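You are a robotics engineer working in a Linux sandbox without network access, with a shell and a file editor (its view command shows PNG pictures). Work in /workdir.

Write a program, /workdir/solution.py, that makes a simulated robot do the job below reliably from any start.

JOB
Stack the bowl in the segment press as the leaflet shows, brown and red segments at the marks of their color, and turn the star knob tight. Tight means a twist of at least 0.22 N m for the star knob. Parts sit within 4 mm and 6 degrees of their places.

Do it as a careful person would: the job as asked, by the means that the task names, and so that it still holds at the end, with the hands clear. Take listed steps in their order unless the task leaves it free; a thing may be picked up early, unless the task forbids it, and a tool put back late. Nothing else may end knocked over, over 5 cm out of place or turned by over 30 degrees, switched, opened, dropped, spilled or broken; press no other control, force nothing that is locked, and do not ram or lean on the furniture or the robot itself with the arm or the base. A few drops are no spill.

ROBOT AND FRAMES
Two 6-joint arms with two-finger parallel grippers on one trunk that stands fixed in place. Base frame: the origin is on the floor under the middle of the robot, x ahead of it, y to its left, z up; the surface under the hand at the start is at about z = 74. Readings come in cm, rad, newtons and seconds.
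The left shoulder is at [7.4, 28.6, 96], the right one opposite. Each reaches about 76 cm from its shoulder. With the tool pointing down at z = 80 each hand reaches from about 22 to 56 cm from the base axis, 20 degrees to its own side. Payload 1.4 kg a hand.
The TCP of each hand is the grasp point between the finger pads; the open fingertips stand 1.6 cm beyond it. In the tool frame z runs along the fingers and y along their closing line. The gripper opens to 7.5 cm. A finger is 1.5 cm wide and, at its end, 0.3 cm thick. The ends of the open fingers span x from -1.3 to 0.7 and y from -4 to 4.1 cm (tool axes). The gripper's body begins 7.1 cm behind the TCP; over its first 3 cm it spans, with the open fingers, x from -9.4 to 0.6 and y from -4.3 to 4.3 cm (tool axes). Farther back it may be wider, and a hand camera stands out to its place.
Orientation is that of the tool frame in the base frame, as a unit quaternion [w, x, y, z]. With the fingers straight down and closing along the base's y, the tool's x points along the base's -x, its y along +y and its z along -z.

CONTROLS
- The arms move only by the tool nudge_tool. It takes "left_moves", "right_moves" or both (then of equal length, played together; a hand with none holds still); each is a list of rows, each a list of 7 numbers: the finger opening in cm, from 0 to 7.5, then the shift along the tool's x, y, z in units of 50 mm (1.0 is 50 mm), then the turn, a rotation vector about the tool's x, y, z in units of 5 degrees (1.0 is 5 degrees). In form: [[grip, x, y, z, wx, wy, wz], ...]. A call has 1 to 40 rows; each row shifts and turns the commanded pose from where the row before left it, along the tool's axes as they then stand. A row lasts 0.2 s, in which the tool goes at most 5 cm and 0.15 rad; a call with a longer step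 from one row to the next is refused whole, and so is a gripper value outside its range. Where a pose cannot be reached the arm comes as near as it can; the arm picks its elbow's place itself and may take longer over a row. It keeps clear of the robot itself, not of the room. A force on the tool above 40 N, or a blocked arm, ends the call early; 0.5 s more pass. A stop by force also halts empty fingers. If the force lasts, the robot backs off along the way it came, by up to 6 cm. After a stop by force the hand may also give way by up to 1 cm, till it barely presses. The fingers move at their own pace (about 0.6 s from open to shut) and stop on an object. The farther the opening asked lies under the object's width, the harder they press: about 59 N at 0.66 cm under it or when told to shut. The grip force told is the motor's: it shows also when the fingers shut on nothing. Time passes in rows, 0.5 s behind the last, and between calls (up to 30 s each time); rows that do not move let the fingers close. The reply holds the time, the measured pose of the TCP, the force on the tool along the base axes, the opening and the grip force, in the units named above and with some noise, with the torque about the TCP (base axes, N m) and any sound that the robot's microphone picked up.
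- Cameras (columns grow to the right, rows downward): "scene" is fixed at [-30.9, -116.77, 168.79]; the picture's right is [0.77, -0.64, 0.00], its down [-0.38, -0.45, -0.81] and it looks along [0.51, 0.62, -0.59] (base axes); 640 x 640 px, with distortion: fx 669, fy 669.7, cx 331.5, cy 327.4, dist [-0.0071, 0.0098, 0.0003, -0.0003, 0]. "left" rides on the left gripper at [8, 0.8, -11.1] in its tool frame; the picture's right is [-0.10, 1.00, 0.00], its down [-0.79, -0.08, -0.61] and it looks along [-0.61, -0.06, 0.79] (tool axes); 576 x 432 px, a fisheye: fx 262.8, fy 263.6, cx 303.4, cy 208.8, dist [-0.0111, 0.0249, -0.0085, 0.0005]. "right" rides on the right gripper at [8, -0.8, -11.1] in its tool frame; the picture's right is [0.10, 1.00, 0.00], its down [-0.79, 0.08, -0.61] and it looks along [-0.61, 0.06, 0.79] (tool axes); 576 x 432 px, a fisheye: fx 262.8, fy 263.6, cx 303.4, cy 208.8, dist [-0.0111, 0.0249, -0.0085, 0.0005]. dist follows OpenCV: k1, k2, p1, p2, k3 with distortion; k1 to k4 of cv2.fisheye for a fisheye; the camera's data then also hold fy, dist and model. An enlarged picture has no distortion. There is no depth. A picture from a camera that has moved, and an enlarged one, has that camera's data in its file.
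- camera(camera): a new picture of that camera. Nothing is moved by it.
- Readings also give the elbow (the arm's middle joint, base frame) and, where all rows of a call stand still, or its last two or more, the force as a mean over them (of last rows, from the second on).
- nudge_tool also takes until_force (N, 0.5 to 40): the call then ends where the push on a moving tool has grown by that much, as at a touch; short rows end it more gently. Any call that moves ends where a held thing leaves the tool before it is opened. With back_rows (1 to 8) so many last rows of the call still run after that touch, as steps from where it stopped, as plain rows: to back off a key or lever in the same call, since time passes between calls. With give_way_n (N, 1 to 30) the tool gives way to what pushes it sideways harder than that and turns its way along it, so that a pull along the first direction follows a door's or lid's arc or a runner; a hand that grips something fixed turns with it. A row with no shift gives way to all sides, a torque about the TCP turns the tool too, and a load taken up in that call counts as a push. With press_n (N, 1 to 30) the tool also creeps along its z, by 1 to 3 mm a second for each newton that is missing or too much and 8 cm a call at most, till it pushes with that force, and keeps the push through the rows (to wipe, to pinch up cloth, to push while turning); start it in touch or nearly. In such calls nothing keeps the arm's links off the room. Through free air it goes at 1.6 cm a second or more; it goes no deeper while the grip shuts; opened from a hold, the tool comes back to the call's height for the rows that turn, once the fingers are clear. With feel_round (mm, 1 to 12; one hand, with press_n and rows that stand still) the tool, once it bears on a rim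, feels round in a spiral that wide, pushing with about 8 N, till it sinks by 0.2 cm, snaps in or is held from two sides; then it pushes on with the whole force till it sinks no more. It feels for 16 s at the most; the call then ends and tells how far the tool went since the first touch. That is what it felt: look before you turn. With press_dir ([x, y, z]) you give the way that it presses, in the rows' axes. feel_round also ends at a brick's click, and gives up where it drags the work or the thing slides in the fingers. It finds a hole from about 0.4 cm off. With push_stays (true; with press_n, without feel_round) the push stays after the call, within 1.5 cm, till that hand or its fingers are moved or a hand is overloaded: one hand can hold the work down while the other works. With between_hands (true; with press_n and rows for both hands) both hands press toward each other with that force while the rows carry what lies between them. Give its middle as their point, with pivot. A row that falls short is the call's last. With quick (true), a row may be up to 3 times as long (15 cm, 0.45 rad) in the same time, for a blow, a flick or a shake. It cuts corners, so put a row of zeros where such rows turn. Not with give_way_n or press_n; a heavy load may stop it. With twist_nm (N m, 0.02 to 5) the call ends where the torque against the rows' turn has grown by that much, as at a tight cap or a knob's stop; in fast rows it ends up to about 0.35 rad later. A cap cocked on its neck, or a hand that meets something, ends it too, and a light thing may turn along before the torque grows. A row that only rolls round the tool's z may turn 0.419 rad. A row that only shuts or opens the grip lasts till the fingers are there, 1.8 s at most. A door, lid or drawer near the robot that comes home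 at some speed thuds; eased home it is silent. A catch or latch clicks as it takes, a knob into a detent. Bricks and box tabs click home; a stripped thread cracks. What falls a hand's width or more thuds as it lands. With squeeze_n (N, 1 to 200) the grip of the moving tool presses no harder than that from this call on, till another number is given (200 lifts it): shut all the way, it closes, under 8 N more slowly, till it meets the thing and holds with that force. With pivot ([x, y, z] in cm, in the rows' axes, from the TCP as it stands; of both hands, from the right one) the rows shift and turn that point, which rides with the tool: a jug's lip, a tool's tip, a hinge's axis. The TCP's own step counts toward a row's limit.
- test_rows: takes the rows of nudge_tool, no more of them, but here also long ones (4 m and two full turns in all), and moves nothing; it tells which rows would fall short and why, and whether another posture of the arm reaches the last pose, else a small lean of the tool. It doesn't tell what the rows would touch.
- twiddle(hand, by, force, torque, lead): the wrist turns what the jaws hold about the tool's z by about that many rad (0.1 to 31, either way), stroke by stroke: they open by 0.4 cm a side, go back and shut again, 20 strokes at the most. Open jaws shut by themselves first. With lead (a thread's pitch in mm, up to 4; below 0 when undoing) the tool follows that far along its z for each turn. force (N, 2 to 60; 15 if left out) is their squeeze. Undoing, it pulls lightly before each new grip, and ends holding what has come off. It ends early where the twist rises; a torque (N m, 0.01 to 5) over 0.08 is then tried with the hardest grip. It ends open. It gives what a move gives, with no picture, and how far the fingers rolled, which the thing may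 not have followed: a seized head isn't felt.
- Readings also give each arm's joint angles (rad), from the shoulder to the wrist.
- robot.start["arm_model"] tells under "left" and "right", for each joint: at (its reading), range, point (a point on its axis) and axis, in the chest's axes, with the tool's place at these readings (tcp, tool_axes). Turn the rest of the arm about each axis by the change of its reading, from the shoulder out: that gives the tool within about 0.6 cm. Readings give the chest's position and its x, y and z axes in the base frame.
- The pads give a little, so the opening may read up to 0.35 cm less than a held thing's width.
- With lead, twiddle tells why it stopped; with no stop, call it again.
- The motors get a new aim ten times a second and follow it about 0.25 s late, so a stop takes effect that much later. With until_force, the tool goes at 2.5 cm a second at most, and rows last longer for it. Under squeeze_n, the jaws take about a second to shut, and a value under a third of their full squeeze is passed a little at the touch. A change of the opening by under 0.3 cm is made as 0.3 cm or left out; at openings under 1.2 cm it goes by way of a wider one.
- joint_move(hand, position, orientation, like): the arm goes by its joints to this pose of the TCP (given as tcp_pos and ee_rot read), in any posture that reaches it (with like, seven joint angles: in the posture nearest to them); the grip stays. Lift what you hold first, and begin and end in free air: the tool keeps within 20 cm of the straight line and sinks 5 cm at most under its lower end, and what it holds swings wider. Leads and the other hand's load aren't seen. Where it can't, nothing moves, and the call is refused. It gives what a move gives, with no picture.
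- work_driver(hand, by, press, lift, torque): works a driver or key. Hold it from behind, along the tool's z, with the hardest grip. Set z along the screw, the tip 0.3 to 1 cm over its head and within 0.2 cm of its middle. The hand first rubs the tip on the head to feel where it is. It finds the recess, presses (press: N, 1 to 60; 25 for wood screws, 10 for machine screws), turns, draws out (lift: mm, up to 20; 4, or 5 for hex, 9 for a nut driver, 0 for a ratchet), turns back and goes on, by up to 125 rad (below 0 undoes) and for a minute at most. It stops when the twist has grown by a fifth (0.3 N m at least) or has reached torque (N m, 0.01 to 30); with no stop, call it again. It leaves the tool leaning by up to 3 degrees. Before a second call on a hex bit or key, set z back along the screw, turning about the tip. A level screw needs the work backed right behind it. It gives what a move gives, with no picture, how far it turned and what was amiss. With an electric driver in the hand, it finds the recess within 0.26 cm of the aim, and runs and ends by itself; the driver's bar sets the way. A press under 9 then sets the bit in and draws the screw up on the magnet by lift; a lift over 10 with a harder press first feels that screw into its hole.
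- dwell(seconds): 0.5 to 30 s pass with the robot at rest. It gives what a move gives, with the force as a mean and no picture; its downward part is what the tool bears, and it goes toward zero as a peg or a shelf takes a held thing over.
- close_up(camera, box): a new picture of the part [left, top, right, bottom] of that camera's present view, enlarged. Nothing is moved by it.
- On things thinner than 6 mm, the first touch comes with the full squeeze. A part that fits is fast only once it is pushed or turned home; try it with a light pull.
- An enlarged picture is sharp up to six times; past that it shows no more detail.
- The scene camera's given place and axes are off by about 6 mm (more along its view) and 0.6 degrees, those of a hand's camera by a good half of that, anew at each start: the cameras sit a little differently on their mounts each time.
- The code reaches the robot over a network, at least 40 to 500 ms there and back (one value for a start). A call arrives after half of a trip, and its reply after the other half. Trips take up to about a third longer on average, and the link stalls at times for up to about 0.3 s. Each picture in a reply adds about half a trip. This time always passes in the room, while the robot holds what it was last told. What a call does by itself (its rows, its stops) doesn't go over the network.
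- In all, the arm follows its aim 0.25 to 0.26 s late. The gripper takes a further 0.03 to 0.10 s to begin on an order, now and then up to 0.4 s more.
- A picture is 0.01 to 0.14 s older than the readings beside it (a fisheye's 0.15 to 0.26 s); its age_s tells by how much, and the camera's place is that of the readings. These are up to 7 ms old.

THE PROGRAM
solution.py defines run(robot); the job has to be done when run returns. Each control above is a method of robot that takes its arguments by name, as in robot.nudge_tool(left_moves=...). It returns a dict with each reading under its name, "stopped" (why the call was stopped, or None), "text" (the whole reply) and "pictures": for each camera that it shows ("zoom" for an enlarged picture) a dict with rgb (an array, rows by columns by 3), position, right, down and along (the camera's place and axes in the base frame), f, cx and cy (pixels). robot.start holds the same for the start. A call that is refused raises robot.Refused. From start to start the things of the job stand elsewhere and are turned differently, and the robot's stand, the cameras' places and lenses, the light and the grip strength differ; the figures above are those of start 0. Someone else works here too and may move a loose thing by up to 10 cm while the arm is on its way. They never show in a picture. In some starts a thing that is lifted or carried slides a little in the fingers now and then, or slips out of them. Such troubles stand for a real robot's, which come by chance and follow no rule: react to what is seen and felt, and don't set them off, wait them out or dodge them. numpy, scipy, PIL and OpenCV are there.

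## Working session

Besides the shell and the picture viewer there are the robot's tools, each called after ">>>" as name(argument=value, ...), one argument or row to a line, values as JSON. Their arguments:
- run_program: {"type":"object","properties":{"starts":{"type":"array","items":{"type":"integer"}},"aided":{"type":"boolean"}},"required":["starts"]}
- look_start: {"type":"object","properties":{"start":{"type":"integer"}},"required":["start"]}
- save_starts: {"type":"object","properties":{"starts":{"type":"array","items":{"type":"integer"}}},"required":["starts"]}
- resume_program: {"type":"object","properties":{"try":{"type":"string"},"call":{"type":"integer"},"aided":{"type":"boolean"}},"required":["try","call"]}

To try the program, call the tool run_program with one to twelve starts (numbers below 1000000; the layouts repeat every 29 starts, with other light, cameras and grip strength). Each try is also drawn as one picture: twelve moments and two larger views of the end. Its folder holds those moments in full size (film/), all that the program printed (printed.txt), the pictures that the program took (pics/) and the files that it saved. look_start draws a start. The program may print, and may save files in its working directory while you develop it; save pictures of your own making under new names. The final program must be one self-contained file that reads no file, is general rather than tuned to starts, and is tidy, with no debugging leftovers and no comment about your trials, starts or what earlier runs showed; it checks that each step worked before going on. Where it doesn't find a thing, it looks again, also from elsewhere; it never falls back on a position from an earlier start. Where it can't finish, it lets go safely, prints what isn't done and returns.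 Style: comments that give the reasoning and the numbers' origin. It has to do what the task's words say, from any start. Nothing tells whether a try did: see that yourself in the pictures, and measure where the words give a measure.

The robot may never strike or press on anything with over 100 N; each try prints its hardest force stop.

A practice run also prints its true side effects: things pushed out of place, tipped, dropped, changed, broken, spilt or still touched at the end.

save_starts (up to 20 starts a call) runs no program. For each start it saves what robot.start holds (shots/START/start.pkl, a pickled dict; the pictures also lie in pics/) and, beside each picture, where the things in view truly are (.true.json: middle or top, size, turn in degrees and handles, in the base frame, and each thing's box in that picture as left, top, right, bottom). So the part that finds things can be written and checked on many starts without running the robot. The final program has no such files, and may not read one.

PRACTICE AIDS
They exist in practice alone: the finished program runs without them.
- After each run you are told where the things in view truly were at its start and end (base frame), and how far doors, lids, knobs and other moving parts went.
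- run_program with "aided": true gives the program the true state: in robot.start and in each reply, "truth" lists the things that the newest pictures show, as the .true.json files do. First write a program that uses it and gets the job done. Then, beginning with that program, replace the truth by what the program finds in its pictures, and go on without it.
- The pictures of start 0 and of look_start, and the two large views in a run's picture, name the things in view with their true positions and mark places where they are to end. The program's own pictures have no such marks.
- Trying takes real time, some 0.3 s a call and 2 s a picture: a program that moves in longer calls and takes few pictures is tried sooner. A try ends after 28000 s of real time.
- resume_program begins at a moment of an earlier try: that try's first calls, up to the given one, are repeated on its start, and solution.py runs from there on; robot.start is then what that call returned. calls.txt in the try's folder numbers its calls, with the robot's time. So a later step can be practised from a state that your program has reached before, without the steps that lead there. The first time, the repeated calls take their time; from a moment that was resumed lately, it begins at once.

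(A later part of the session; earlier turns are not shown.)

```bash
cd /workdir/dev; cat src/50_arm.py src/55_room.py
```

```text
# ---------------------------------------------------------------------------------------------
# One arm: where it truly is, how it is moved, and its camera.
# ---------------------------------------------------------------------------------------------
class Arm:
    """Joint angles come in three sorts: aim is commanded, read is told, joints is what they truly are.

    errors, which the Gauge finds, holds six joint offsets, a shift of the whole arm, and for each joint the
    share of its lag (aim less read) by which its link lags further, unseen by the motor.
    """

    def __init__(self, robot, side):
        self.robot, self.side = robot, side
        self.chain = Chain(robot.start, side)
        self.errors, self.learnt = np.zeros(15), np.zeros((2, 6))
        self.note(robot.start)
        self.aim, self.grip, self.anchored, self.interrupted = self.read.copy(), 7.5, False, None
        self.other, self.load = None, None  # the other arm, and the plan by which this one holds a part
        self.lens = robot.start["pictures"][side]
        self.mount = inverse(self.read_pose) @ camera_pose(self.lens)
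        self.foot = self.chain.points[0]
        self.grey = np.full(3, 140.0)  # the board's colour as this camera sees it, once that is measured

    def note(self, reply):
        w, x, y, z = reply[self.side + "_ee_rot"]
        self.read_pose = pose(Rotation.from_quat([x, y, z, w]).as_matrix(), reply[self.side + "_tcp_pos"])
        # The TCP's pose is told more finely than the joint angles are, except with the arm stretched out.
        coarse, fine = np.array(reply[self.side + "_joint angles"])[JOINTS], self.chain.backward(self.read_pose)
        self.read = fine if np.abs(np.nan_to_num(fine) - coarse).max() < 0.004 else coarse
        self.opening, self.squeeze = reply[self.side + "_opening"], reply[self.side + "_gripper_force"]
        self.force = np.array(reply.get(self.side + "_mean force", reply[self.side + "_force"]))
        self.torque = np.array(reply[self.side + "_torque"])
        self.reply = reply

    def joints_at(self, read, aim):
        return read + self.errors[:6] - self.errors[9:] * (aim - read)

    @property
    def joints(self):
        return self.joints_at(self.read, self.aim)

    def tool_at(self, q):
        return shift(self.errors[6:9]) @ self.chain.forward(q)

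    def joints_for(self, tools):
        return self.chain.backward(shift(-self.errors[6:9]) @ tools)

    def leeway(self, q):
        return self.chain.leeway(q - self.errors[:6])

    def nearest(self, tool, q, leeway=0.08):
        """Joint angles near q that bring the TCP to a pose's place, leaning the tool where it has to."""
        offsets = self.errors[:6]
        low, high = self.chain.low + offsets + leeway, self.chain.high + offsets - leeway
        return self.chain.nearest(shift(-self.errors[6:9]) @ tool, q, low, high)

    @property
    def tool(self):
        return self.tool_at(self.joints)

    def camera_at(self, read, aim):
        return self.tool_at(self.joints_at(read, aim)) @ self.mount

    @property
    def camera(self):
        return self.tool @ self.mount

    def anchor(self):
        """Make the commanded pose known: joint_move sets it outright, while rows only add to it."""
        T = self.chain.forward(self.aim)
        x, y, z, w = Rotation.from_matrix(T[:3, :3]).as_quat().tolist()
        with contextlib.suppress(self.robot.Refused):  # then it is tried again before the next move
            self.note(self.robot.joint_move(hand=self.side, position=T[:3, 3].tolist(), orientation=[w, x, y, z],
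                                            like=np.insert(self.aim, 2, 0).tolist()))
            self.anchored = True

    def rows(self, aims, pace):
        """Rows through a chain of aims, at pace times the longest step allowed, easing in and out."""
        aims = np.array([self.aim] + list(aims))
        lengths = [0.0]
        for a, b in zip(aims, aims[1:]):
            steps = np.array([self.chain.jacobian(a + t * (b - a)) @ (b - a) for t in (0, 0.33, 0.67, 1)])
            lengths.append(lengths[-1] + max(np.linalg.norm(steps[:, :3], axis=1).max() / 5,
                                             np.linalg.norm(steps[:, 3:], axis=1).max() / 0.15, 1e-6))
        whole = lengths[-1] / (0.93 * pace)
        weights = np.r_[0.5, np.ones(int(np.ceil(whole - 1.2))), 0.5, 0.2] if whole > 2 else np.ones(int(whole) + 1)
        rows, T = [], self.chain.forward(self.aim)
        for s in np.cumsum(weights) / weights.sum() * lengths[-1]:
            aim = np.array([np.interp(s, lengths, column) for column in aims.T])
            step = inverse(T) @ self.chain.forward(aim)
            rows.append((aim, np.r_[step[:3, 3] / 5, turn_vector(step[:3, :3]) / (5 * DEG)].tolist()))
            T = self.chain.forward(aim)
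        return rows

    def play(self, rows, **options):
        """Send rows in calls of 40 at the most. Returns why the arm was stopped, if it was."""
        if not self.anchored:
            self.anchor()
        for first in range(0, len(rows), 40):
            batch = rows[first:first + 40]
            moves = [[float(self.grip)] + row for _, row in batch]
            self.note(self.robot.nudge_tool(**{self.side + "_moves": moves}, **options))
            self.aim = batch[-1][0]
            astray = np.abs(self.aim - self.read).max() > 0.17  # friction and a load leave half of that at most
            short = astray or any("short" in key for key in self.reply)
            self.interrupted = self.reply["stopped"] or ("fell short" if short else None)
            if self.interrupted:  # a stop resets the commanded poses of both arms
                self.aim, self.anchored, self.other.anchored = self.read.copy(), False, False
                self.anchor()
                return self.interrupted
        return None

    def lag(self, q, way):
        """The lag that friction leaves after moving that way; the shoulder's grows with the arm's reach."""
        points = self.chain.joint_points(q)
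        friction = np.array([7.5, max(0.8 * norm((points[5] - points[1])[:2]) - 4, 6), 18, 19, 16, 14])
        return (friction * way + [0, -4, -2.5, 0, 0, 0]) / 1000 + np.where(way > 0, *self.learnt)

    def aim_for(self, q, ways):
        return q - self.errors[:6] + (1 + self.errors[9:]) * self.lag(q, ways)

    def follow(self, path, pace=0.7, still=2, free=True, **options):
        """Go through a list of true joint angles, leading each joint by its lag.

        After a move through free air, what the lags turned out to be is kept for the next small one.
        """
        aims, last, ways = [], self.joints, np.zeros(6)
        aim = np.clip(self.aim, self.aim_for(last, -np.ones(6)), self.aim_for(last, np.ones(6)))
        for q in path:
            moving = np.abs(q - last) > 0.0008
            ways = np.where(moving, np.sign(q - last), ways)
            aim = np.where(moving, self.aim_for(q, ways), aim)
            aims.append(np.clip(aim, self.chain.low + 0.003, self.chain.high - 0.003))
            last = np.where(moving, q, last)
        far = np.abs(last - self.joints).max() > 0.25
        stopped = self.play(self.rows(aims, pace) + [(aims[-1], [0.0] * 6)] * still, **options)
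        if free and not stopped:
            surprise = self.aim - self.read - self.lag(last, ways)
            self.learnt += 0.7 * surprise * [ways > 0, ways < 0]
            self.learnt = np.clip(self.learnt * (0.4 if far else 1), -0.012, 0.012)
        return stopped

    def trace(self, tools, pace, **options):
        """Move the tool through a list of poses, leaning it where one cannot be reached."""
        path = [self.joints]
        for T in tools:
            q = self.joints_for(T)
            path.append(q if self.leeway(q) > 0.01 else self.nearest(T, path[-1], 0.04))
        return self.follow(path[1:], pace, **options)

    def glide(self, goal, pace=0.35, **options):
        """Move the tool along a straight line."""
        step = gap(self.tool, goal)
        shares = np.linspace(0, 1, int(norm(step[:3]) / 2.5) + 2)[1:]
        return self.trace([nudged(self.tool, share * step) for share in shares], pace, **options)

    def correct(self, goal, weights=(1, 1, 0.4, 4, 4, 4), point=None, pace=0.3, free=True):
        """One small move toward a pose, judged at a point that rides with the tool. Each joint that moves
        misses by some mrad, the more so if it turns back, so few are moved. Returns whether any was."""
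        q, lever = self.joints, np.eye(6)
        if point is not None:
            lever[:3, 3:] = np.cross(point - self.tool[:3, 3], np.eye(3))
        lever *= np.array(weights)[:, None]
        miss, J = lever @ gap(self.tool, goal), lever @ self.chain.jacobian(q)
        options = []
        for chosen in np.ndindex((2,) * 6):
            step = np.linalg.lstsq(J * chosen, miss, rcond=1e-6)[0]
            turning = np.sign(step) != np.sign(self.aim - self.read)
            scatter = np.linalg.norm(J, axis=0) * chosen * np.where(turning, 0.0025, 0.0012)
            if not any(chosen) or self.leeway(q + step) > 0.01:
                options.append((norm(miss - J @ step) ** 2 + norm(scatter) ** 2, chosen, step))
        _, chosen, step = min(options, key=lambda option: option[0])
        if any(chosen):
            self.follow([q + step], pace, free=free)
        return any(chosen)

    def settle(self, goal, within, tries=3):
        for _ in range(tries):
            miss = gap(self.tool, goal)
            if norm(miss * [1, 1, 1, 4, 4, 4]) < within or not self.correct(goal, (1, 1, 1, 4, 4, 4)):
                break

    def set_grip(self, opening, **options):
        self.grip = opening
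        return self.play([(self.aim, [0.0] * 6)], **options)

    def window(self, low, high):
        """An enlarged picture between two corners, given as slopes off the camera's axis."""
        f, centre, size = self.lens["f"], np.array([self.lens["cx"], self.lens["cy"]]), self.lens["rgb"].shape[1::-1]
        # The enlargement spans the box's corners after undistorting, so the box is found by iteration.
        # The lens is close enough to an ideal fisheye for that.
        box = np.arctan([low, high])
        for _ in range(12):
            corners = np.array([[x, y] for x in box[:, 0] for y in box[:, 1]])
            angles = np.maximum(np.linalg.norm(corners, axis=1, keepdims=True), 1e-6)
            slopes = corners * np.tan(np.minimum(angles, 1.4)) / angles
            box = box + 0.7 * (np.arctan([low, high]) - np.arctan([slopes.min(0), slopes.max(0)]))
            box = np.clip(box, -centre / f, (size - centre) / f)
        reply = self.robot.close_up(camera=self.side, box=(centre + f * box).ravel().tolist())
        picture = reply["pictures"]["zoom"]
        view = View(picture["rgb"], picture["f"], [picture["cx"], picture["cy"]], self.camera, self.grey)
        view.blind = cv2.dilate(view.silhouette(hand(self.opening, self.side), self.tool, 9), np.ones((7, 7)))
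        view.arm, view.readings = self, (self.read, self.aim)
        return view

    def look_round(self):
        """A wide picture of what lies under and round the fingers."""
        return self.window([-0.68, -1.0], [0.68, 0.36])

    def look(self, points, least=0.2):
        """An enlarged picture of some points."""
        local = carry(inverse(self.camera), points)
        slopes = np.clip(local[:, :2] / np.maximum(local[:, 2:], 1), [-1.5, -1.05], [1.5, 0.4])
        middle, half = (slopes.min(0) + slopes.max(0)) / 2, max(np.ptp(slopes, axis=0).max(), least) / 2
        return self.window(middle - half, middle + half)

    def look_at(self, point, radius):
        return self.look([point + polar(radius, angle) for angle in POCKETS])

    def find_mount(self):
        """Find how the camera sits on the hand from the outline of the fingers, which must be empty."""
        view = self.window([-0.55, -0.55], [0.55, 0.55])
        view.pose, view.blind = self.mount, np.zeros_like(view.blind)
        shape, spread = finger_outline(self.opening), [0.5, 0.3, 0.5, 0.005, 0.005, 0.005]
        fit = max((fit_edges(view, shape, T, spread, 20, prior=np.eye(4))
                   for T in slide_onto_edges(view, shape, np.eye(4), 0.7)), key=lambda fit: fit.match)
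        if fit.match > 0.7:
            self.mount = inverse(fit.pose) @ self.mount
        return fit.match > 0.7


class Gauge:
    """A Kalman filter over the errors of both arms and the press's x, y and yaw, fed with views of the press."""

    def __init__(self, arms):
        # Offsets that add up to the stated 2 to 6 degrees; the first joint has by far the most play.
        mean = [0, 0, -0.015, -0.015, 0, 0, -0.6, 0, 0.3, 0.33, 0.04, 0.03, 0.08, 0.08, 0.1]
        spread = [0.015, 0.01, 0.015, 0.04, 0.035, 0.045, 1.2, 0.4, 0.3, 0.1, 0.03, 0.03, 0.06, 0.06, 0.06]
        self.arms, self.state = arms, np.r_[mean, mean, 0, 0, 0]
        self.covariance = np.diag(np.square(np.r_[spread, spread, 1, 1, 1]))
        for number, arm in enumerate(arms):
            arm.errors = self.state[15 * number:15 * number + 15]

    @property
    def press(self):
        return pose(turn(Z * self.state[32]), [self.state[30], self.state[31], BOARD])

    def forget_press(self, T):
        self.state[30:] = T[0, 3], T[1, 3], yaw_of(T)
        self.covariance[30:], self.covariance[:, 30:] = 0, 0
        self.covariance[30:, 30:] = np.diag([25, 25, 0.1])

    def slopes(self, arm, point):
        """How a pose that the arm's camera sees at a point moves with the state, and how far it strays besides."""
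        lever, H, first = np.eye(6), np.zeros((6, 33)), 15 * self.arms.index(arm)
        lever[:3, 3:] = np.cross(point - arm.tool[:3, 3], np.eye(3))
        J = lever @ arm.chain.jacobian(arm.joints)
        H[:, first:first + 15] = np.c_[J, np.eye(6)[:, :3], -J * (arm.aim - arm.read)]
        # What this model of an arm leaves unexplained is about 0.8 mm and 0.2 degrees at the tool.
        return H, lever @ np.diag([0.08 ** 2] * 3 + [0.0035 ** 2] * 3) @ lever.T

    def take(self, H, noise, miss, gate):
        """One step of the filter, unless the measurement is too unlikely. Returns whether it was taken."""
        weight = np.linalg.inv(H @ self.covariance @ H.T + noise)
        likely = miss @ weight @ miss < gate
        if likely:
            gain = self.covariance @ H.T @ weight
            self.state += gain @ miss
            self.covariance -= gain @ H @ self.covariance
        return likely

    def update(self, arm, view, fit):
        """Take in a fit of the press to a view that the arm has just taken; both move to the new camera pose."""
        seen = inverse(view.pose) @ fit.pose
        T = arm.camera @ seen
        H, noise = self.slopes(arm, T[:3, 3])
        H[[0, 1, 5], [30, 31, 32]] = -1
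        noise += np.linalg.inv(fit.information + 1e-3 * np.eye(6))
        if not self.take(H, noise, gap(T, self.press), 60):  # it may have been moved
            self.forget_press(T)
            self.take(H, noise, gap(T, self.press), 100)
        view.pose, fit.pose = arm.camera, arm.camera @ seen

    def level(self, arm, view, fit, height):
        """Take in that a part seen from close by has its middle at a known height. Its size tells that to 1.5 mm."""
        seen = inverse(view.pose) @ fit.pose
        T = arm.camera @ seen
        H, noise = self.slopes(arm, T[:3, 3])
        self.take(H[2:3], noise[2:3, 2:3] + 0.15 ** 2, np.array([height - T[2, 3]]), 16)
        view.pose, fit.pose = arm.camera, arm.camera @ seen
# ---------------------------------------------------------------------------------------------
# What stands where, and ways through it.
# ---------------------------------------------------------------------------------------------
FIXED = np.eye(4)
HOVER = 4.5  # from this much higher, the hand's camera sees a part past the fingertips
TABLE_TOP = Solids([box(-20, 130, -130, 130, TABLE - 10, TABLE)])
# The shelf that carries the arms, the mast behind it, and the two turrets.
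TRUNK = Solids([box(-8, 16.4, -44, 44, 78, 85.8), box(-10, 1, -6, 6, 85, 180),
                *(prism_corners(regular(6.5, 8), 85, 101) + [6, y, 0] for y in (-30, 30))])
# Until the table has been seen, the hands keep above the press's rod and before the leaflet.
UNSEEN = Solids([box(16, 130, -130, 130, TABLE, 92.5), box(60, 130, -130, 130, 92, 102)])
# Behind the board stand a tray and the leaflet, which leans back by 22 degrees.
BEHIND = Solids([[[x, y, z] for y in (-60, 60) for x, z in ((-0.3, 2.5), (8.5, 26), (40, 26), (40, 2.5))]])


class Thing:
    """A part and where it was last seen. One that sits in the press has a seat, its pose on the press."""

    def __init__(self, kind, T):
        self.kind, self.pose, self.seat = kind, T, None
        self.lost, self.hunted, self.failures = T is None, False, 0
        self.spurned = []  # the tool's poses in attempts to pick it up from where it lies

    @property
    def body(self):
        return self.kind.solids, self.pose


def raised(arm, q, height):
    T = arm.tool_at(q)
    return q if T[2, 3] > height else arm.nearest(shift(Z * (height - T[2, 3])) @ T, q)


def over(arm, start, goal, free):
    """The lowest way that goes up, across and down, if there is one."""
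    if free(start, goal):
        return [goal]
    for height in (85, 88, 92, 96, 100, 105):
        up, down = raised(arm, start, height), raised(arm, goal, height)
        for way in ([up, goal], [down, goal], [up, down, goal]):
            if all(free(a, b) for a, b in zip([start] + way, way)):
                return way
    return None


def around(arm, start, goal, free):
    """A way found by growing a tree of short legs from each end until the two see each other."""
    random, trees = np.random.default_rng(0), [[[start]], [[goal]]]
    for attempt in range(240):
        tree, opposite = trees[attempt % 2], trees[1 - attempt % 2]
        way = tree[random.integers(len(tree))]
        q = way[-1] + random.normal(size=6) * [0.2, 0.15, 0.2, 0.3, 0.2, 0.5] * random.uniform(0.3, 1.5)
        q = raised(arm, q, arm.tool_at(way[-1])[2, 3])
        if arm.leeway(q) > 0.04 and free(way[-1], q):
            tree.append(way + [q])
            nearest = min(opposite, key=lambda other_way: norm(other_way[-1] - q))
            if free(q, nearest[-1]):
                first, second = (nearest, tree[-1]) if attempt % 2 else (tree[-1], nearest)
                return first[1:] + second[::-1]
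    return None


class Room:
    def __init__(self, arms):
        self.arms, self.things, self.press, self.ground = arms, [], None, None

    def move_press(self, T):
        self.press = T
        for thing in self.things:
            if thing.seat is not None:
                thing.pose = T @ thing.seat

    def bodies(self, but=None):
        for arm in self.arms:
            if arm.load:
                arm.load.thing.pose = arm.tool @ inverse(arm.load.grip)
        return [(PRESS.solids, self.press)] + [t.body for t in self.things if t is not but and not t.lost]

    def lift(self, thing):
        """How far a part is raised before it is carried off; one that may be round the rod has to clear it."""
        over_rod = BOARD + ROD_TOP + 1.2 - thing.pose[2, 3] + thing.kind.drop(thing.pose)
        return max(HOVER, over_rod) if norm((thing.pose - self.press)[:2, 3]) < 0.7 * thing.kind.radius else HOVER

    def obstacles(self, but=None):
        if self.ground is None:
            return [(TRUNK, FIXED), (UNSEEN, FIXED)]
        ground = self.ground
        # A part that lies behind the board shows that there is room for it.
        back = 0 if but is None else carry(inverse(ground.pose), but.pose[:3, 3])[0] + 3
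        behind = ground.pose @ shift(X * max(ground.half[0], back))
        return [(ground.solids, ground.pose), *self.bodies(but), (TABLE_TOP, FIXED), (TRUNK, FIXED), (BEHIND, behind)]

    def clearance(self, arm, q, opening, obstacles, most, held=None, enough=-np.inf):
        """The least distance of the arm, and of what it holds, from the obstacles; it stops under enough."""
        tool, balls, gripper = arm.tool_at(q), arm.chain.balls(q) + arm.errors[6:9], hand(opening, arm.side)
        movers = [(gripper, tool)] + ([(held.thing.kind.solids, tool @ inverse(held.grip))] if held else [])
        for solids, T in obstacles:
            if solids.radius > 9:
                most = min(most, solids.distance(carry(inverse(T), balls)).min() - 4.5)
            for mover in movers:
                most = apart((solids, T), mover, most)
            if most < enough:
                return most
        # The robot guards its body by the commanded pose, which leads the read one, and with a bulkier hand.
        return apart((TRUNK, FIXED), (gripper, arm.chain.forward(q - arm.errors[:6])), most + 1.3) - 1.3

    def route(self, arm, goal):
        """A list of joint angles that ends with the goal, or None, and whether there is room to go fast.

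        The arm cuts corners by about 1 cm, and things are known to 1 cm. So it keeps 2.2 cm away where it can,
        and gains distance as it leaves a tight place; along the press's rod it cannot.
        """
        held, start = arm.load, arm.joints
        opening = arm.opening if held else max(arm.opening, arm.grip)
        obstacles = self.obstacles(held and held.thing) + [(hand(arm.other.opening, arm.other.side), arm.other.tool)]
        ends = [(arm.tool_at(q)[:3, 3], self.clearance(arm, q, opening, obstacles, 2.2, held)) for q in (start, goal)]

        def free(a, b, margin, gain, loss):
            count = int(np.abs(b - a) @ [50, 50, 45, 25, 20, 13] / 2.5) + 2
            for t in sorted(np.linspace(0, 1, count), key=lambda t: (7.7 * t + 0.15) % 1):
                q = a + t * (b - a)
                place = arm.tool_at(q)[:3, 3]
                need = min(margin, *(least * (1 - loss) - 0.15 + gain * norm(place - end) for end, least in ends))
                if self.clearance(arm, q, opening, obstacles, margin, held, need) < need:
                    return False
            return True

        roomy, narrow, tight = (functools.partial(free, margin=margin, gain=gain, loss=loss)
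                                for margin, gain, loss in ((2.2, 0.2, 0), (2.2, 0.05, 0.25), (1.0, 0.02, 0.6)))
        for finder, test in ((over, roomy), (over, narrow), (around, roomy), (around, narrow), (over, tight),
                             (around, tight)):
            way = finder(arm, start, goal, test)
            if way:
                return way, test is roomy
        return None, False

    def free_spots(self, thing, count=14):
        """Places on the board, spread out, at which a part can be put down."""
        ground, radius = self.ground, thing.kind.radius
        spots = carry(ground.pose, [[x, y, 0] for x in np.arange(-18, 18, 1.5) for y in np.arange(-42, 42, 1.5)])
        room = np.minimum(PRESS.solids.distance(carry(inverse(self.press), spots + Z)), 2 - ground.outside(spots))
        for solids, T in self.bodies(thing)[1:]:
            room = np.minimum(room, np.linalg.norm((spots - T[:3, 3])[:, :2], axis=1) - 0.9 * solids.radius)
        room -= radius
        reach = np.sort([np.linalg.norm((spots - arm.foot)[:, :2], axis=1) for arm in self.arms], 0)
        # Roomy places that both arms reach come first.
        merit = np.minimum(room, 4.5) - 0.1 * np.maximum(reach[1] - 45, 0) - 0.2 * np.maximum(reach[0] - 42, 0)
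        merit[(room < 1.2) | (ground.outside(spots) > -0.6 * radius - 1.5)] = -np.inf
        chosen = []
        while len(chosen) < count and merit.max() > -np.inf:
            chosen.append(spots[merit.argmax()])
            merit[np.linalg.norm(spots - chosen[-1], axis=1) < 6] = -np.inf
        return chosen
```

```bash
cd /workdir/dev; cat src/60_plan.py src/37_parts.py src/45_hand.py
```

```text
# ---------------------------------------------------------------------------------------------
# Planning grips. A part may have to be put down on its way, to be turned over or to change hands.
# ---------------------------------------------------------------------------------------------
ANGLES = 72  # directions from which the fingers come, round the closing line
CARRY_COST = 10


class Seat:
    """A place in the press. A part arrives at the height arrival over it, and is last aimed at the height gate."""

    def __init__(self, kind, bottom, radius=0.0, angle=0.0, rim=ROD_TOP):
        self.kind, self.thing = kind, None
        self.pose = spin(Z * angle) @ shift([radius, 0, bottom + kind.half])
        self.gate = rim - bottom + 0.35
        self.play = 0.15 if kind in RINGS else 0.05
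        self.arrival = HOVER if radius else ROD_TOP - bottom + 1.6


@functools.lru_cache(maxsize=None)
def grips_of(kind, pinch):
    """The tool's poses in the part's frame by way round and angle, and whether only the pads touch it there."""
    point, closing = np.array(pinch.point), np.array(pinch.closing)
    first = unit(np.cross(closing, np.cross(-Z if abs(closing[2]) < 0.9 else X, closing)))
    grips, fair = np.zeros((2, ANGLES, 4, 4)), np.zeros((2, ANGLES), bool)
    for side, angle in np.ndindex(2, ANGLES):
        y, z = closing * (1 - 2 * side), turn(closing * angle * 2 * np.pi / ANGLES) @ first
        grips[side, angle] = grip = pose(np.array([np.cross(y, z), y, z]).T, point + (pinch.depth - TIP) * z)
        fair[side, angle] = all(apart((hand(pinch.width + wider, "left"), grip), (kind.solids, FIXED), 1) > 0.05
                                for wider in (0.3, 1.8))
    return grips, fair


def skewed(pinch):
    """Pinches that meet the faces 13 degrees askew. They hold well enough to bring a part to a better place."""
    closing = np.array(pinch.closing)
    across = np.cross(closing, Z if abs(closing[2]) < 0.9 else X)
    return [pinch._replace(closing=tuple(turn(13 * DEG * axis) @ closing), width=pinch.width + 0.4, cost=pinch.cost + 6)
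            for axis in (across, -across, np.cross(across, closing), np.cross(closing, across))]


def approach(kind, T, tool):
    """The shift from a grip to where the fingers are clear of the part: upward, but along the pads."""
    way = unit(Z - tool[2, 1] * tool[:3, 1])
    top = (carry(T, kind.shape.corners) @ way).max()
    return way * max(HOVER, top - carry(tool, Z * TIP) @ way + 2.0)


def posture_costs(arms, tools, lift, floor):
    """What speaks against each tool pose, for each arm: lean, and joints near their ends there or a lift higher."""
    costs = np.full((len(arms), *tools.shape[:-2]), np.inf, np.float32)
    extremes = np.array([[-0.47, 0, TIP], [0.62, 0, TIP], [-9.4, 0, -5.5], [9.8, 0, -11], [8.2, 0, -9.3]])
    lowest = (tools[..., 2, :3] @ extremes.T).min(-1) + tools[..., 2, 3]
    fair = (tools[..., 2, 2] < -np.cos(63 * DEG)) & (lowest > floor + 0.1)
    low = tools[fair]
    lean = np.arccos(np.minimum(-low[:, 2, 2], 1))
    for arm, cost in zip(arms, costs):
        if len(low) and np.linalg.norm(low[:, :2, 3] - arm.foot[:2], axis=1).min() < 74:
            leeway = arm.leeway(arm.joints_for(np.array([low, shift(Z * lift) @ low]))).min(0)
            strain = 2.5 * (lean / (30 * DEG)) ** 2 + 4 * np.maximum(1 - leeway / 0.25, 0)
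            cost[fair] = np.where(leeway > 0.06, strain, np.inf)
    return costs


def hook_for(room, arm, ring):
    """A tool pose with the shut fingertips in a ring's hole, the deeper the better, and a free pull toward the arm.

    A ring that leans on the board's edge comes level as it is drawn up, so the pull then sinks.
    """
    kind, centre, obstacles = ring.kind, ring.pose[:3, 3], room.obstacles(ring)
    outward, axis = np.arctan2(*(centre - arm.foot)[1::-1]), ring.pose[:3, 2] / ring.pose[2, 2]
    rim = centre[2] + kind.half + axis @ polar(0.7 * kind.radius, outward)  # the top of the near wall

    def is_free(pull):
        return room.ground.level(centre + 1.5 * pull) < rim - kind.half and all(
            apart((kind.solids, shift(share * pull) @ ring.pose), body, 1) > 0.5
            for share in (0.3, 0.65, 1) for body in room.bodies(ring))

    def is_clear(tool, way, bodies):
        joints = arm.joints_for(np.array([shift(share * way) @ tool for share in np.linspace(0, 1, 5)]))
        return arm.leeway(joints).min() > 0.05 and all(room.clearance(arm, q, 0, bodies, 0.3) >= 0.3 for q in joints)

    pulls = list(filter(is_free, (-polar(9, outward + swing * DEG) for swing in (0, 20, -20, 40, -40))))
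    for depth, lean, roll, beyond, pull in itertools.product(
            (1.3, 1.0, 0.7), range(30, 61, 3), (90, -90, 45, -45, 0), np.arange(-3, 2.1, 0.5), pulls):
        R = turn(Z * outward) @ turn(-Y * lean * DEG) @ turn(Z * roll * DEG) @ DOWN
        tool = pose(R, centre * [1, 1, 0] - beyond * unit(pull) + Z * (rim - depth) - R @ (TIP * Z))
        way = pull + Z * min(room.ground.level(centre + pull) + 0.9 + depth - rim, 0)
        if is_clear(tool, Z * HOVER, [ring.body] + obstacles) and is_clear(tool, way, obstacles):
            return tool, way
    return None, None


class Plan:
    """The first carry on the cheapest way of a thing to one of some seats; its cost is infinite if there is none.

    Places are where it lies, the seats, and rests on free spots. Postures are costed for all of them at once; the
    slower test for collisions is made only along the way that seems best, until a way passes.
    effort 0 allows one carry only, 1 detours, 2 also skewed pinches and less room round the fingers.
    held is the plan by which the thing has been picked up already; with aside, it has to be put down first.
    """

    def __init__(self, room, thing, seats, effort, held=None, aside=False):
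        self.room, self.thing, self.seats, self.effort, kind = room, thing, seats, effort, thing.kind
        self.obstacles, self.first = room.obstacles(thing), 1 + len(seats)
        self.pinches = kind.pinches + [other for pinch in kind.pinches for other in skewed(pinch)
                                       if effort == 2 and pinch.cost < 10]
        if held:
            self.pinches.append(held.pinch._replace(point=tuple(carry(held.grip, Z * (TIP - held.pinch.depth))),
                                                    closing=tuple(held.grip[:3, 1])))
        grips, fair = map(np.array, zip(*(grips_of(kind, pinch) for pinch in self.pinches)))
        self.grips = kind.symmetries @ grips[:, :, :, None]
        stands = [shift(spot) @ T for spot in room.free_spots(thing, 18 - 5 * effort)
                  for T in orientations(kind, False, kind.stands)[::1 + (kind.folds == 1)]] if effort else []
        self.places = np.array([thing.pose] + [room.press @ seat.pose for seat in seats] + stands)
        lifts = [room.lift(thing)] + [seat.arrival for seat in seats] + [HOVER] * len(stands)
        costs = np.stack([posture_costs(room.arms, T @ self.grips, lift, BOARD if number else TABLE)
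                          for number, (T, lift) in enumerate(zip(self.places, lifts))], 1)
        fair[-1] |= bool(held)
        costs += np.where(fair, np.array([pinch.cost / 2 for pinch in self.pinches])[:, None, None], np.inf)[..., None]
        for end in (thing.pose, room.press):  # short carries are better
            costs[:, self.first:].T[...] += 0.02 * np.linalg.norm((self.places - end)[self.first:, :2, 3], axis=1)[:, None]
        costs[:, 1:self.first, len(kind.pinches):len(self.pinches) - bool(held and not aside)] = np.inf
        tools = thing.pose @ self.grips
        for T in thing.spurned:
            costs[:, 0, (np.abs(tools[..., :3, 1] @ T[:3, 1]) > 0.9) & (tools[..., :3, 2] @ T[:3, 2] > 0.9)] += 5
        if kind is KNOB:  # it is turned in the grip in which it arrives
            costs[:, 1:self.first, self.grips[..., 2, 2] > -0.995] = np.inf
        passed = set()
        if held:
            angle = int((grips[-1, 0, :, :3, 2] @ held.grip[:3, 2]).argmax())
            station = room.arms.index(held.arm), 0, len(self.pinches) - 1, 0, angle, 0
            costs[:, 0], costs[:, 1:self.first, -1, :, np.arange(ANGLES) != angle] = np.inf, np.inf
            costs[station] = 0
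            passed.add(station)
        self.cost = np.inf
        self.choose(costs, passed)

    def choose(self, costs, passed):
        least = costs.min(-1)
        for _ in range(150):
            cost, stations = self.cheapest(least)
            stations = [(*station, int(costs[station].argmin())) for station in stations]
            doubtful = [station for station in stations if station not in passed]
            for arm, place, pinch, side, angle, symmetry in doubtful:
                # Neighbours of a grip that fails are likely to be tried next, so they are tested right away.
                for step in sorted(range(-4, 5), key=abs):
                    station = arm, place, pinch, side, (angle + step) % ANGLES, symmetry
                    if station not in passed and costs[station] < np.inf:
                        if self.fits(station):
                            passed.add(station)
                            break
                        costs[station] = np.inf
                        least[station[:-1]] = costs[station[:-1]].min()
            if all(station in passed for station in stations):
                break
        if stations and all(station in passed for station in stations):
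            pick, put = stations[:2]
            self.cost, self.arm, self.pinch = cost, self.room.arms[pick[0]], self.pinches[pick[2]]
            self.grip, self.seat = self.grips[pick[2:]], self.seat_at(put[1])
            self.tool = self.places[put[1]] @ self.grips[put[2:]]  # where the part is to be let go
            self.target = self.tool @ inverse(self.grip)

    def cheapest(self, least):
        """The least total cost, and the stations on that way: (arm, place, pinch, way round, angle)."""
        first, slack = self.first, self.thing.kind.slack * ANGLES // 360
        tilts = np.arange(-slack, slack + 1)
        puts = least.copy()
        for tilt in tilts:
            np.minimum(puts[:, first:], np.roll(least[:, first:], -tilt, -1) + 0.4 * abs(int(tilt)), puts[:, first:])
        to_go = np.full(len(self.places), np.inf, np.float32)
        for _ in range(4 if len(self.places) > first else 1):
            to_go[0], to_go[1:first] = np.inf, 0
            onward = puts + to_go[:, None, None, None]
            totals = least + onward.min(1, keepdims=True)
            to_go = CARRY_COST + totals.min((0, 2, 3, 4))
        place, stations = 0, []
        while to_go[0] < np.inf and not 0 < place < first:
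            arm, pinch, side, angle = map(int, np.unravel_index(totals[:, place].argmin(), totals[:, place].shape))
            stations.append((arm, place, pinch, side, angle))
            place = int(onward[arm, :, pinch, side, angle].argmin())
            if place >= first:
                angles = (angle + tilts) % ANGLES
                angle = int(angles[(least[arm, place, pinch, side, angles] + 0.4 * np.abs(tilts)).argmin()])
            stations.append((arm, place, pinch, side, angle))
        return float(to_go[0]), stations

    def seat_at(self, place):
        return self.seats[place - 1] if 0 < place < self.first else None

    def fits(self, station):
        arm, place, pinch = station[:3]
        return self.is_clear(self.room.arms[arm], self.places[place], self.grips[station[2:]],
                             self.pinches[pinch].width, self.seat_at(place))

    def spare(self, seat=None):
        """How much wider than the part the fingers open, and how far they keep from other things."""
        return (0.7, 0.08) if seat or self.effort == 2 else (1.8, 0.27)

    def is_clear(self, arm, T, grip, width, seat=None):
        """Whether the open hand can come to a grip of the part at T, and leave it."""
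        tool, (wider, margin) = T @ grip, self.spare(seat)
        away = Z * seat.arrival if seat else approach(self.thing.kind, T, tool)
        for share in np.linspace(0, 1, int(norm(away) / 2) + 1):
            q, need = arm.joints_for(shift(share * away) @ tool), margin + 0.02 * share * norm(away)
            if arm.leeway(q) < 0.04 or self.room.clearance(arm, q, width + wider, self.obstacles, 1, None, need) < need:
                return False
        return True
# ---------------------------------------------------------------------------------------------
# The loose parts. Each has its origin at half height, with z up as it sits in the press.
# ---------------------------------------------------------------------------------------------
# The fingers close along a line through a point, on that width; their tips pass the point by depth.
Pinch = collections.namedtuple("Pinch", "point closing width depth cost")


class Kind:
    """A sort of part.

    folds: how often it repeats in a turn about z (0 if it is round). flips: whether upside down is the same.
    rests: the ways it can lie, as the direction that then points down; it may be put down in the first stands.
    slack: by how many degrees it may be let go tilted and still fall into the intended rest.
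    """

    def __init__(self, name, colour, shape, folds, flips, rests, pinches, slack=0, stands=1):
        self.name, self.colour, self.shape, self.folds, self.flips = name, colour, shape, folds, flips
        self.rests, self.slack, self.stands = unit(rests), slack, stands
        self.pinches = [Pinch(tuple(point), tuple(closing), *rest) for point, closing, *rest in pinches]
        self.solids, self.radius = shape.solids, shape.radius
        self.half = float(shape.corners[:, 2].max())
        steps = folds or 24
        self.symmetries = np.array([spin(Z * 2 * np.pi * k / steps) @ spin(X * np.pi * flip)
                                    for flip in range(1 + flips) for k in range(steps)])

    def drop(self, T):
        """How far its lowest point lies under its origin."""
        return -float((self.shape.corners @ T[2, :3]).min())

    def lying(self, down, yaw):
        """The pose in which it lies on z = 0 with that direction down."""
        R = turn(Z * yaw) @ (turn(X * np.pi) if down[2] > 0.999 else turn_onto(down, -Z))
        return pose(R, Z * self.drop(R))

    def nearest_rest(self, T):
        """The rest that a pose is nearest to, as a direction of this very pose, and the angle to it."""
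        down = -T[2, :3]
        rests = np.vstack([self.rests @ S[:3, :3].T for S in self.symmetries])
        best = rests[(rests @ down).argmax()]
        return best, float(np.arccos(min(best @ down, 1.0)))

    def like(self, T, model):
        """The description of pose T, among those that symmetry allows, which is nearest to a model pose."""
        T = max((T @ S for S in self.symmetries), key=lambda pose_: np.trace(model[:3, :3].T @ pose_[:3, :3]))
        return T if self.folds else T @ spin(Z * yaw_of(inverse(T) @ model))


def cylinder(radius, low, high, sides=24):
    return prism_edges(regular(radius, sides), low, high), [prism_corners(regular(radius, sides), low, high)]


def segment_kind(wood):
    """A twelfth of a ring, with its long face toward +x."""
    polygon = [(-1.2, -1.195), (1.2, -1.84), (1.2, 1.84), (-1.2, 1.195)]
    shape = Shape(prism_edges(polygon, -1.1, 1.1), [prism_corners(polygon, -1.1, 1.1)], 0.15)
    # The fingertips end at half height, over the press's fence. The slanted faces give a poor hold.
    pinches = [(0 * X, X, 2.4, 0.05, 0), (0 * X, Z, 2.2, 0.25, 0), (0.1 * X, Y, 3.4, 0.25, 13)]
    return Kind(wood + " segment", wood, shape, 1, True, [-Z, polar(1, 105 * DEG), X, -X], pinches, 20, 2)


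def ring_kind(wood, outer, inner):
    """A twelve-sided ring, 1.9 high; outer and inner are the distances of its flats from the axis."""
    out, hole = (regular(r / np.cos(15 * DEG), 12, 15 * DEG) for r in (outer, inner))
    shape = Shape(prism_edges(out, -0.95, 0.95) + prism_edges(hole[::-1], -0.95, 0.95),
                  [prism_corners([out[k - 1], out[k], hole[k], hole[k - 1]], -0.95, 0.95) for k in range(12)])
    wall, width = X * (outer + inner) / 2, outer - inner
    pinches = [(wall, X, width, depth, cost) for depth, cost in ((0.45, 0), (0.1, 2), (-0.2, 5))]
    # A finger may be wider than a flat of the hole. Set in its middle, it bears evenly on the two next to it.
    pinches += [(wall + [-0.1, along, 0], X, width + 0.2, depth, cost)
                for along, depth, cost in ((0.2, 0.45, 1), (0.55, 0.45, 1), (0.75, 0.2, 2))]
    return Kind(wood + " ring", wood, shape, 12, True, [-Z], pinches)


def spider_kind():
    """A hub with three fins, whose chamfered steps lie 1 mm inside the three rings."""
    low, profile, steps = -3.55, [(1.0, -3.55)], []
    for radius, top in ((5.1, -0.83), (4.0, 1.1), (3.0, 3.05)):
        corners = [(radius, low), (radius, top - 0.54), (radius - 0.32, top)]
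        profile, steps, low = profile + corners, steps + [[(0, low), *corners, (0, top)]], top
    hub, solids = cylinder(1.13, -3.55, 3.55, 16)
    edges = [e for e in hub if e[1][2] > 0] + painted(regular(0.55, 12), 3.55)
    fin = [e for e in prism_edges(profile + [(1.0, low)], -0.31, 0.31) if max(e[0][0], e[1][0]) > 1.1]
    for angle in np.arange(3) * 120 * DEG:
        T = spin(Z * angle) @ spin(X * 90 * DEG)
        edges += placed(T, fin)
        solids += [carry(T, prism_corners(step, -0.31, 0.31)) for step in steps]
    pinches = [((r, 0, z), Y, 0.62, 0.6, cost) for r, z, cost in ((2.4, 1.2, 0), (2.9, -0.2, 0), (3.8, -1.6, 2))]
    lying = polar(np.cos(15 * DEG), 60 * DEG, np.sin(15 * DEG))
    return Kind("spider", "orange", Shape(edges, solids), 3, False, [-Z, lying], pinches, 15, 2)


def disc_kind():
    (plate, plate_solid), (foot, foot_solid) = cylinder(4.17, -1.5, 0, 36), cylinder(2.38, 0.01, 1.5)
    shape = Shape(plate + foot + painted(regular(0.55, 12), 1.5), plate_solid + foot_solid)
    pinches = [(0.75 * Z, X, 4.76, depth, cost) for depth, cost in ((0.3, 0), (0.0, 2))]
    return Kind("base disc", "walnut", shape, 0, False, [-Z], pinches)


def washer_kind():
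    edges, solids = cylinder(1.71, -0.75, 0.75)
    edges += painted(regular(0.57, 12), 0.75) + painted(regular(0.57, 12), -0.75, -Z)
    return Kind("washer", "steel", Shape(edges, solids, 0.1), 0, True, [-Z, X], [(0 * X, X, 3.42, 0.2, 0)], 35)


def knob_kind():
    """A hub under a core with six lobes. Black on black, only its outline and its top's rim can be seen."""
    hub, solids = cylinder(0.95, -1.45, -0.15, 16)
    edges = [e for e in hub if e[1][2] < -1.4 or e[4]] + painted(regular(1.5), 1.38)
    solids.append(prism_corners(regular(1.45, 12), -0.15, 1.45))
    lobe, (lobe_solid,) = cylinder(0.69, -0.15, 1.3, 16)
    for angle in POCKETS[::2]:
        T = spin(Z * angle) @ shift(X * 1.69)
        edges += placed(T, [e[:4] + (True,) for e in lobe if e[0][0] + e[1][0] > -0.5])
        solids.append(carry(T, lobe_solid))
    # It lies on its hub, on two lobes, on two lobes and the hub's rim, or on its top.
    rests = [-Z, polar(1, 30 * DEG), polar(0.734, 30 * DEG, -0.679), Z]
    pinches = [(0.55 * Z, Y, 4.3, 0.7, 0), (0.55 * Z, X, 4.76, 0.7, 2)]
    return Kind("star knob", "black", Shape(edges, solids, 0.1), 6, False, rests, pinches, 10, 3)


MAPLE, WALNUT, PADAUK = (segment_kind(wood) for wood in ("maple", "walnut", "padauk"))
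RINGS = [ring_kind("walnut", 7.6, 5.2), ring_kind("maple", 6.5, 4.1), ring_kind("padauk", 5.4, 3.1)]
SPIDER, DISC, WASHER, KNOB = spider_kind(), disc_kind(), washer_kind(), knob_kind()
# How many there are, the largest first: a piece of a ring could otherwise pass for a segment.
STOCK = {**dict.fromkeys([*RINGS, SPIDER, DISC], 1), MAPLE: 6, WALNUT: 3, PADAUK: 3, KNOB: 1, WASHER: 1}
# ---------------------------------------------------------------------------------------------
# The gripper in its tool frame, from the data sheet and from pictures of it.
# ---------------------------------------------------------------------------------------------
TIP = 1.6
FINGER_FRONT = 0.62
# Sections of a finger: z, x of its back edge, and its inner and outer face's distance from the pad.
FINGER = [(TIP, -0.47, 0.0, 0.28), (0.2, -1.74, 0.01, 0.52), (-1.15, -2.97, 0.09, 0.75), (-4.05, -5.6, 0.1, 1.96),
          (-5.5, -9.4, 0.1, 2.45), (-7.1, -9.4, 0.1, 2.45)]


def finger_solids(opening):
    return [np.array([[x, side * (opening / 2 + y), z] for z, back, inner, outer in pair
                      for x in (back, FINGER_FRONT) for y in (inner, outer)])
            for side in (-1, 1) for pair in (FINGER[0:3:2], FINGER[2:4], FINGER[3:6:2], FINGER[4:6])]


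def finger_outline(opening):
    """The lines along which the hand's camera sees the fingers against the background."""
    line = [(-4.83, 0.22, -3.2), (-1.74, 0.01, 0.2), (-0.47, 0.01, TIP), (0.61, 0.01, TIP), (0.61, 0.278, TIP),
            (0.63, 0.754, -1.15), (0.63, 1.96, -4.05)]
    lines = [(np.array(line) + Y * opening / 2) * [1, side, 1] for side in (-1, 1)]
    edges = [(a, b, X, X, False) for points in lines for a, b in zip(points, points[1:])]
    return Shape(edges, [box(-9, 0, -4, 4, -10, -8)], spacing=0.1)


@functools.lru_cache(maxsize=None)
def hand_solids(tenths, side):
    """Fingers at an opening in mm, the body, the camera on its stalk, the roll motor and a socket."""
    camera = np.array([8, 0.8 if side == "left" else -0.8, -11.1])
    cube = box(-1.3, 1.3, -1.3, 1.3, -1.4, 1.3) @ turn(Y * 142 * DEG).T + camera
    stalk = [end + corner for end in ([-2, 0, -12.6], camera + [0.4, 0, -0.6])
             for corner in box(0, 0.1, -0.7, 0.7, -0.7, 0.7)]
    return Solids(finger_solids(tenths / 10) + [
        box(-9.5, 0.7, -4.4, 4.4, -9.4, -6.5), cube, stalk,
        prism_corners(regular(3.3, 8), -21, -9.4) - 4.4 * X, box(-9.5, -7, -2, 2, -12, -9.4)])


def hand(opening, side):
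    return hand_solids(int(round(10 * np.clip(opening, 0, 7.5))), side)
```

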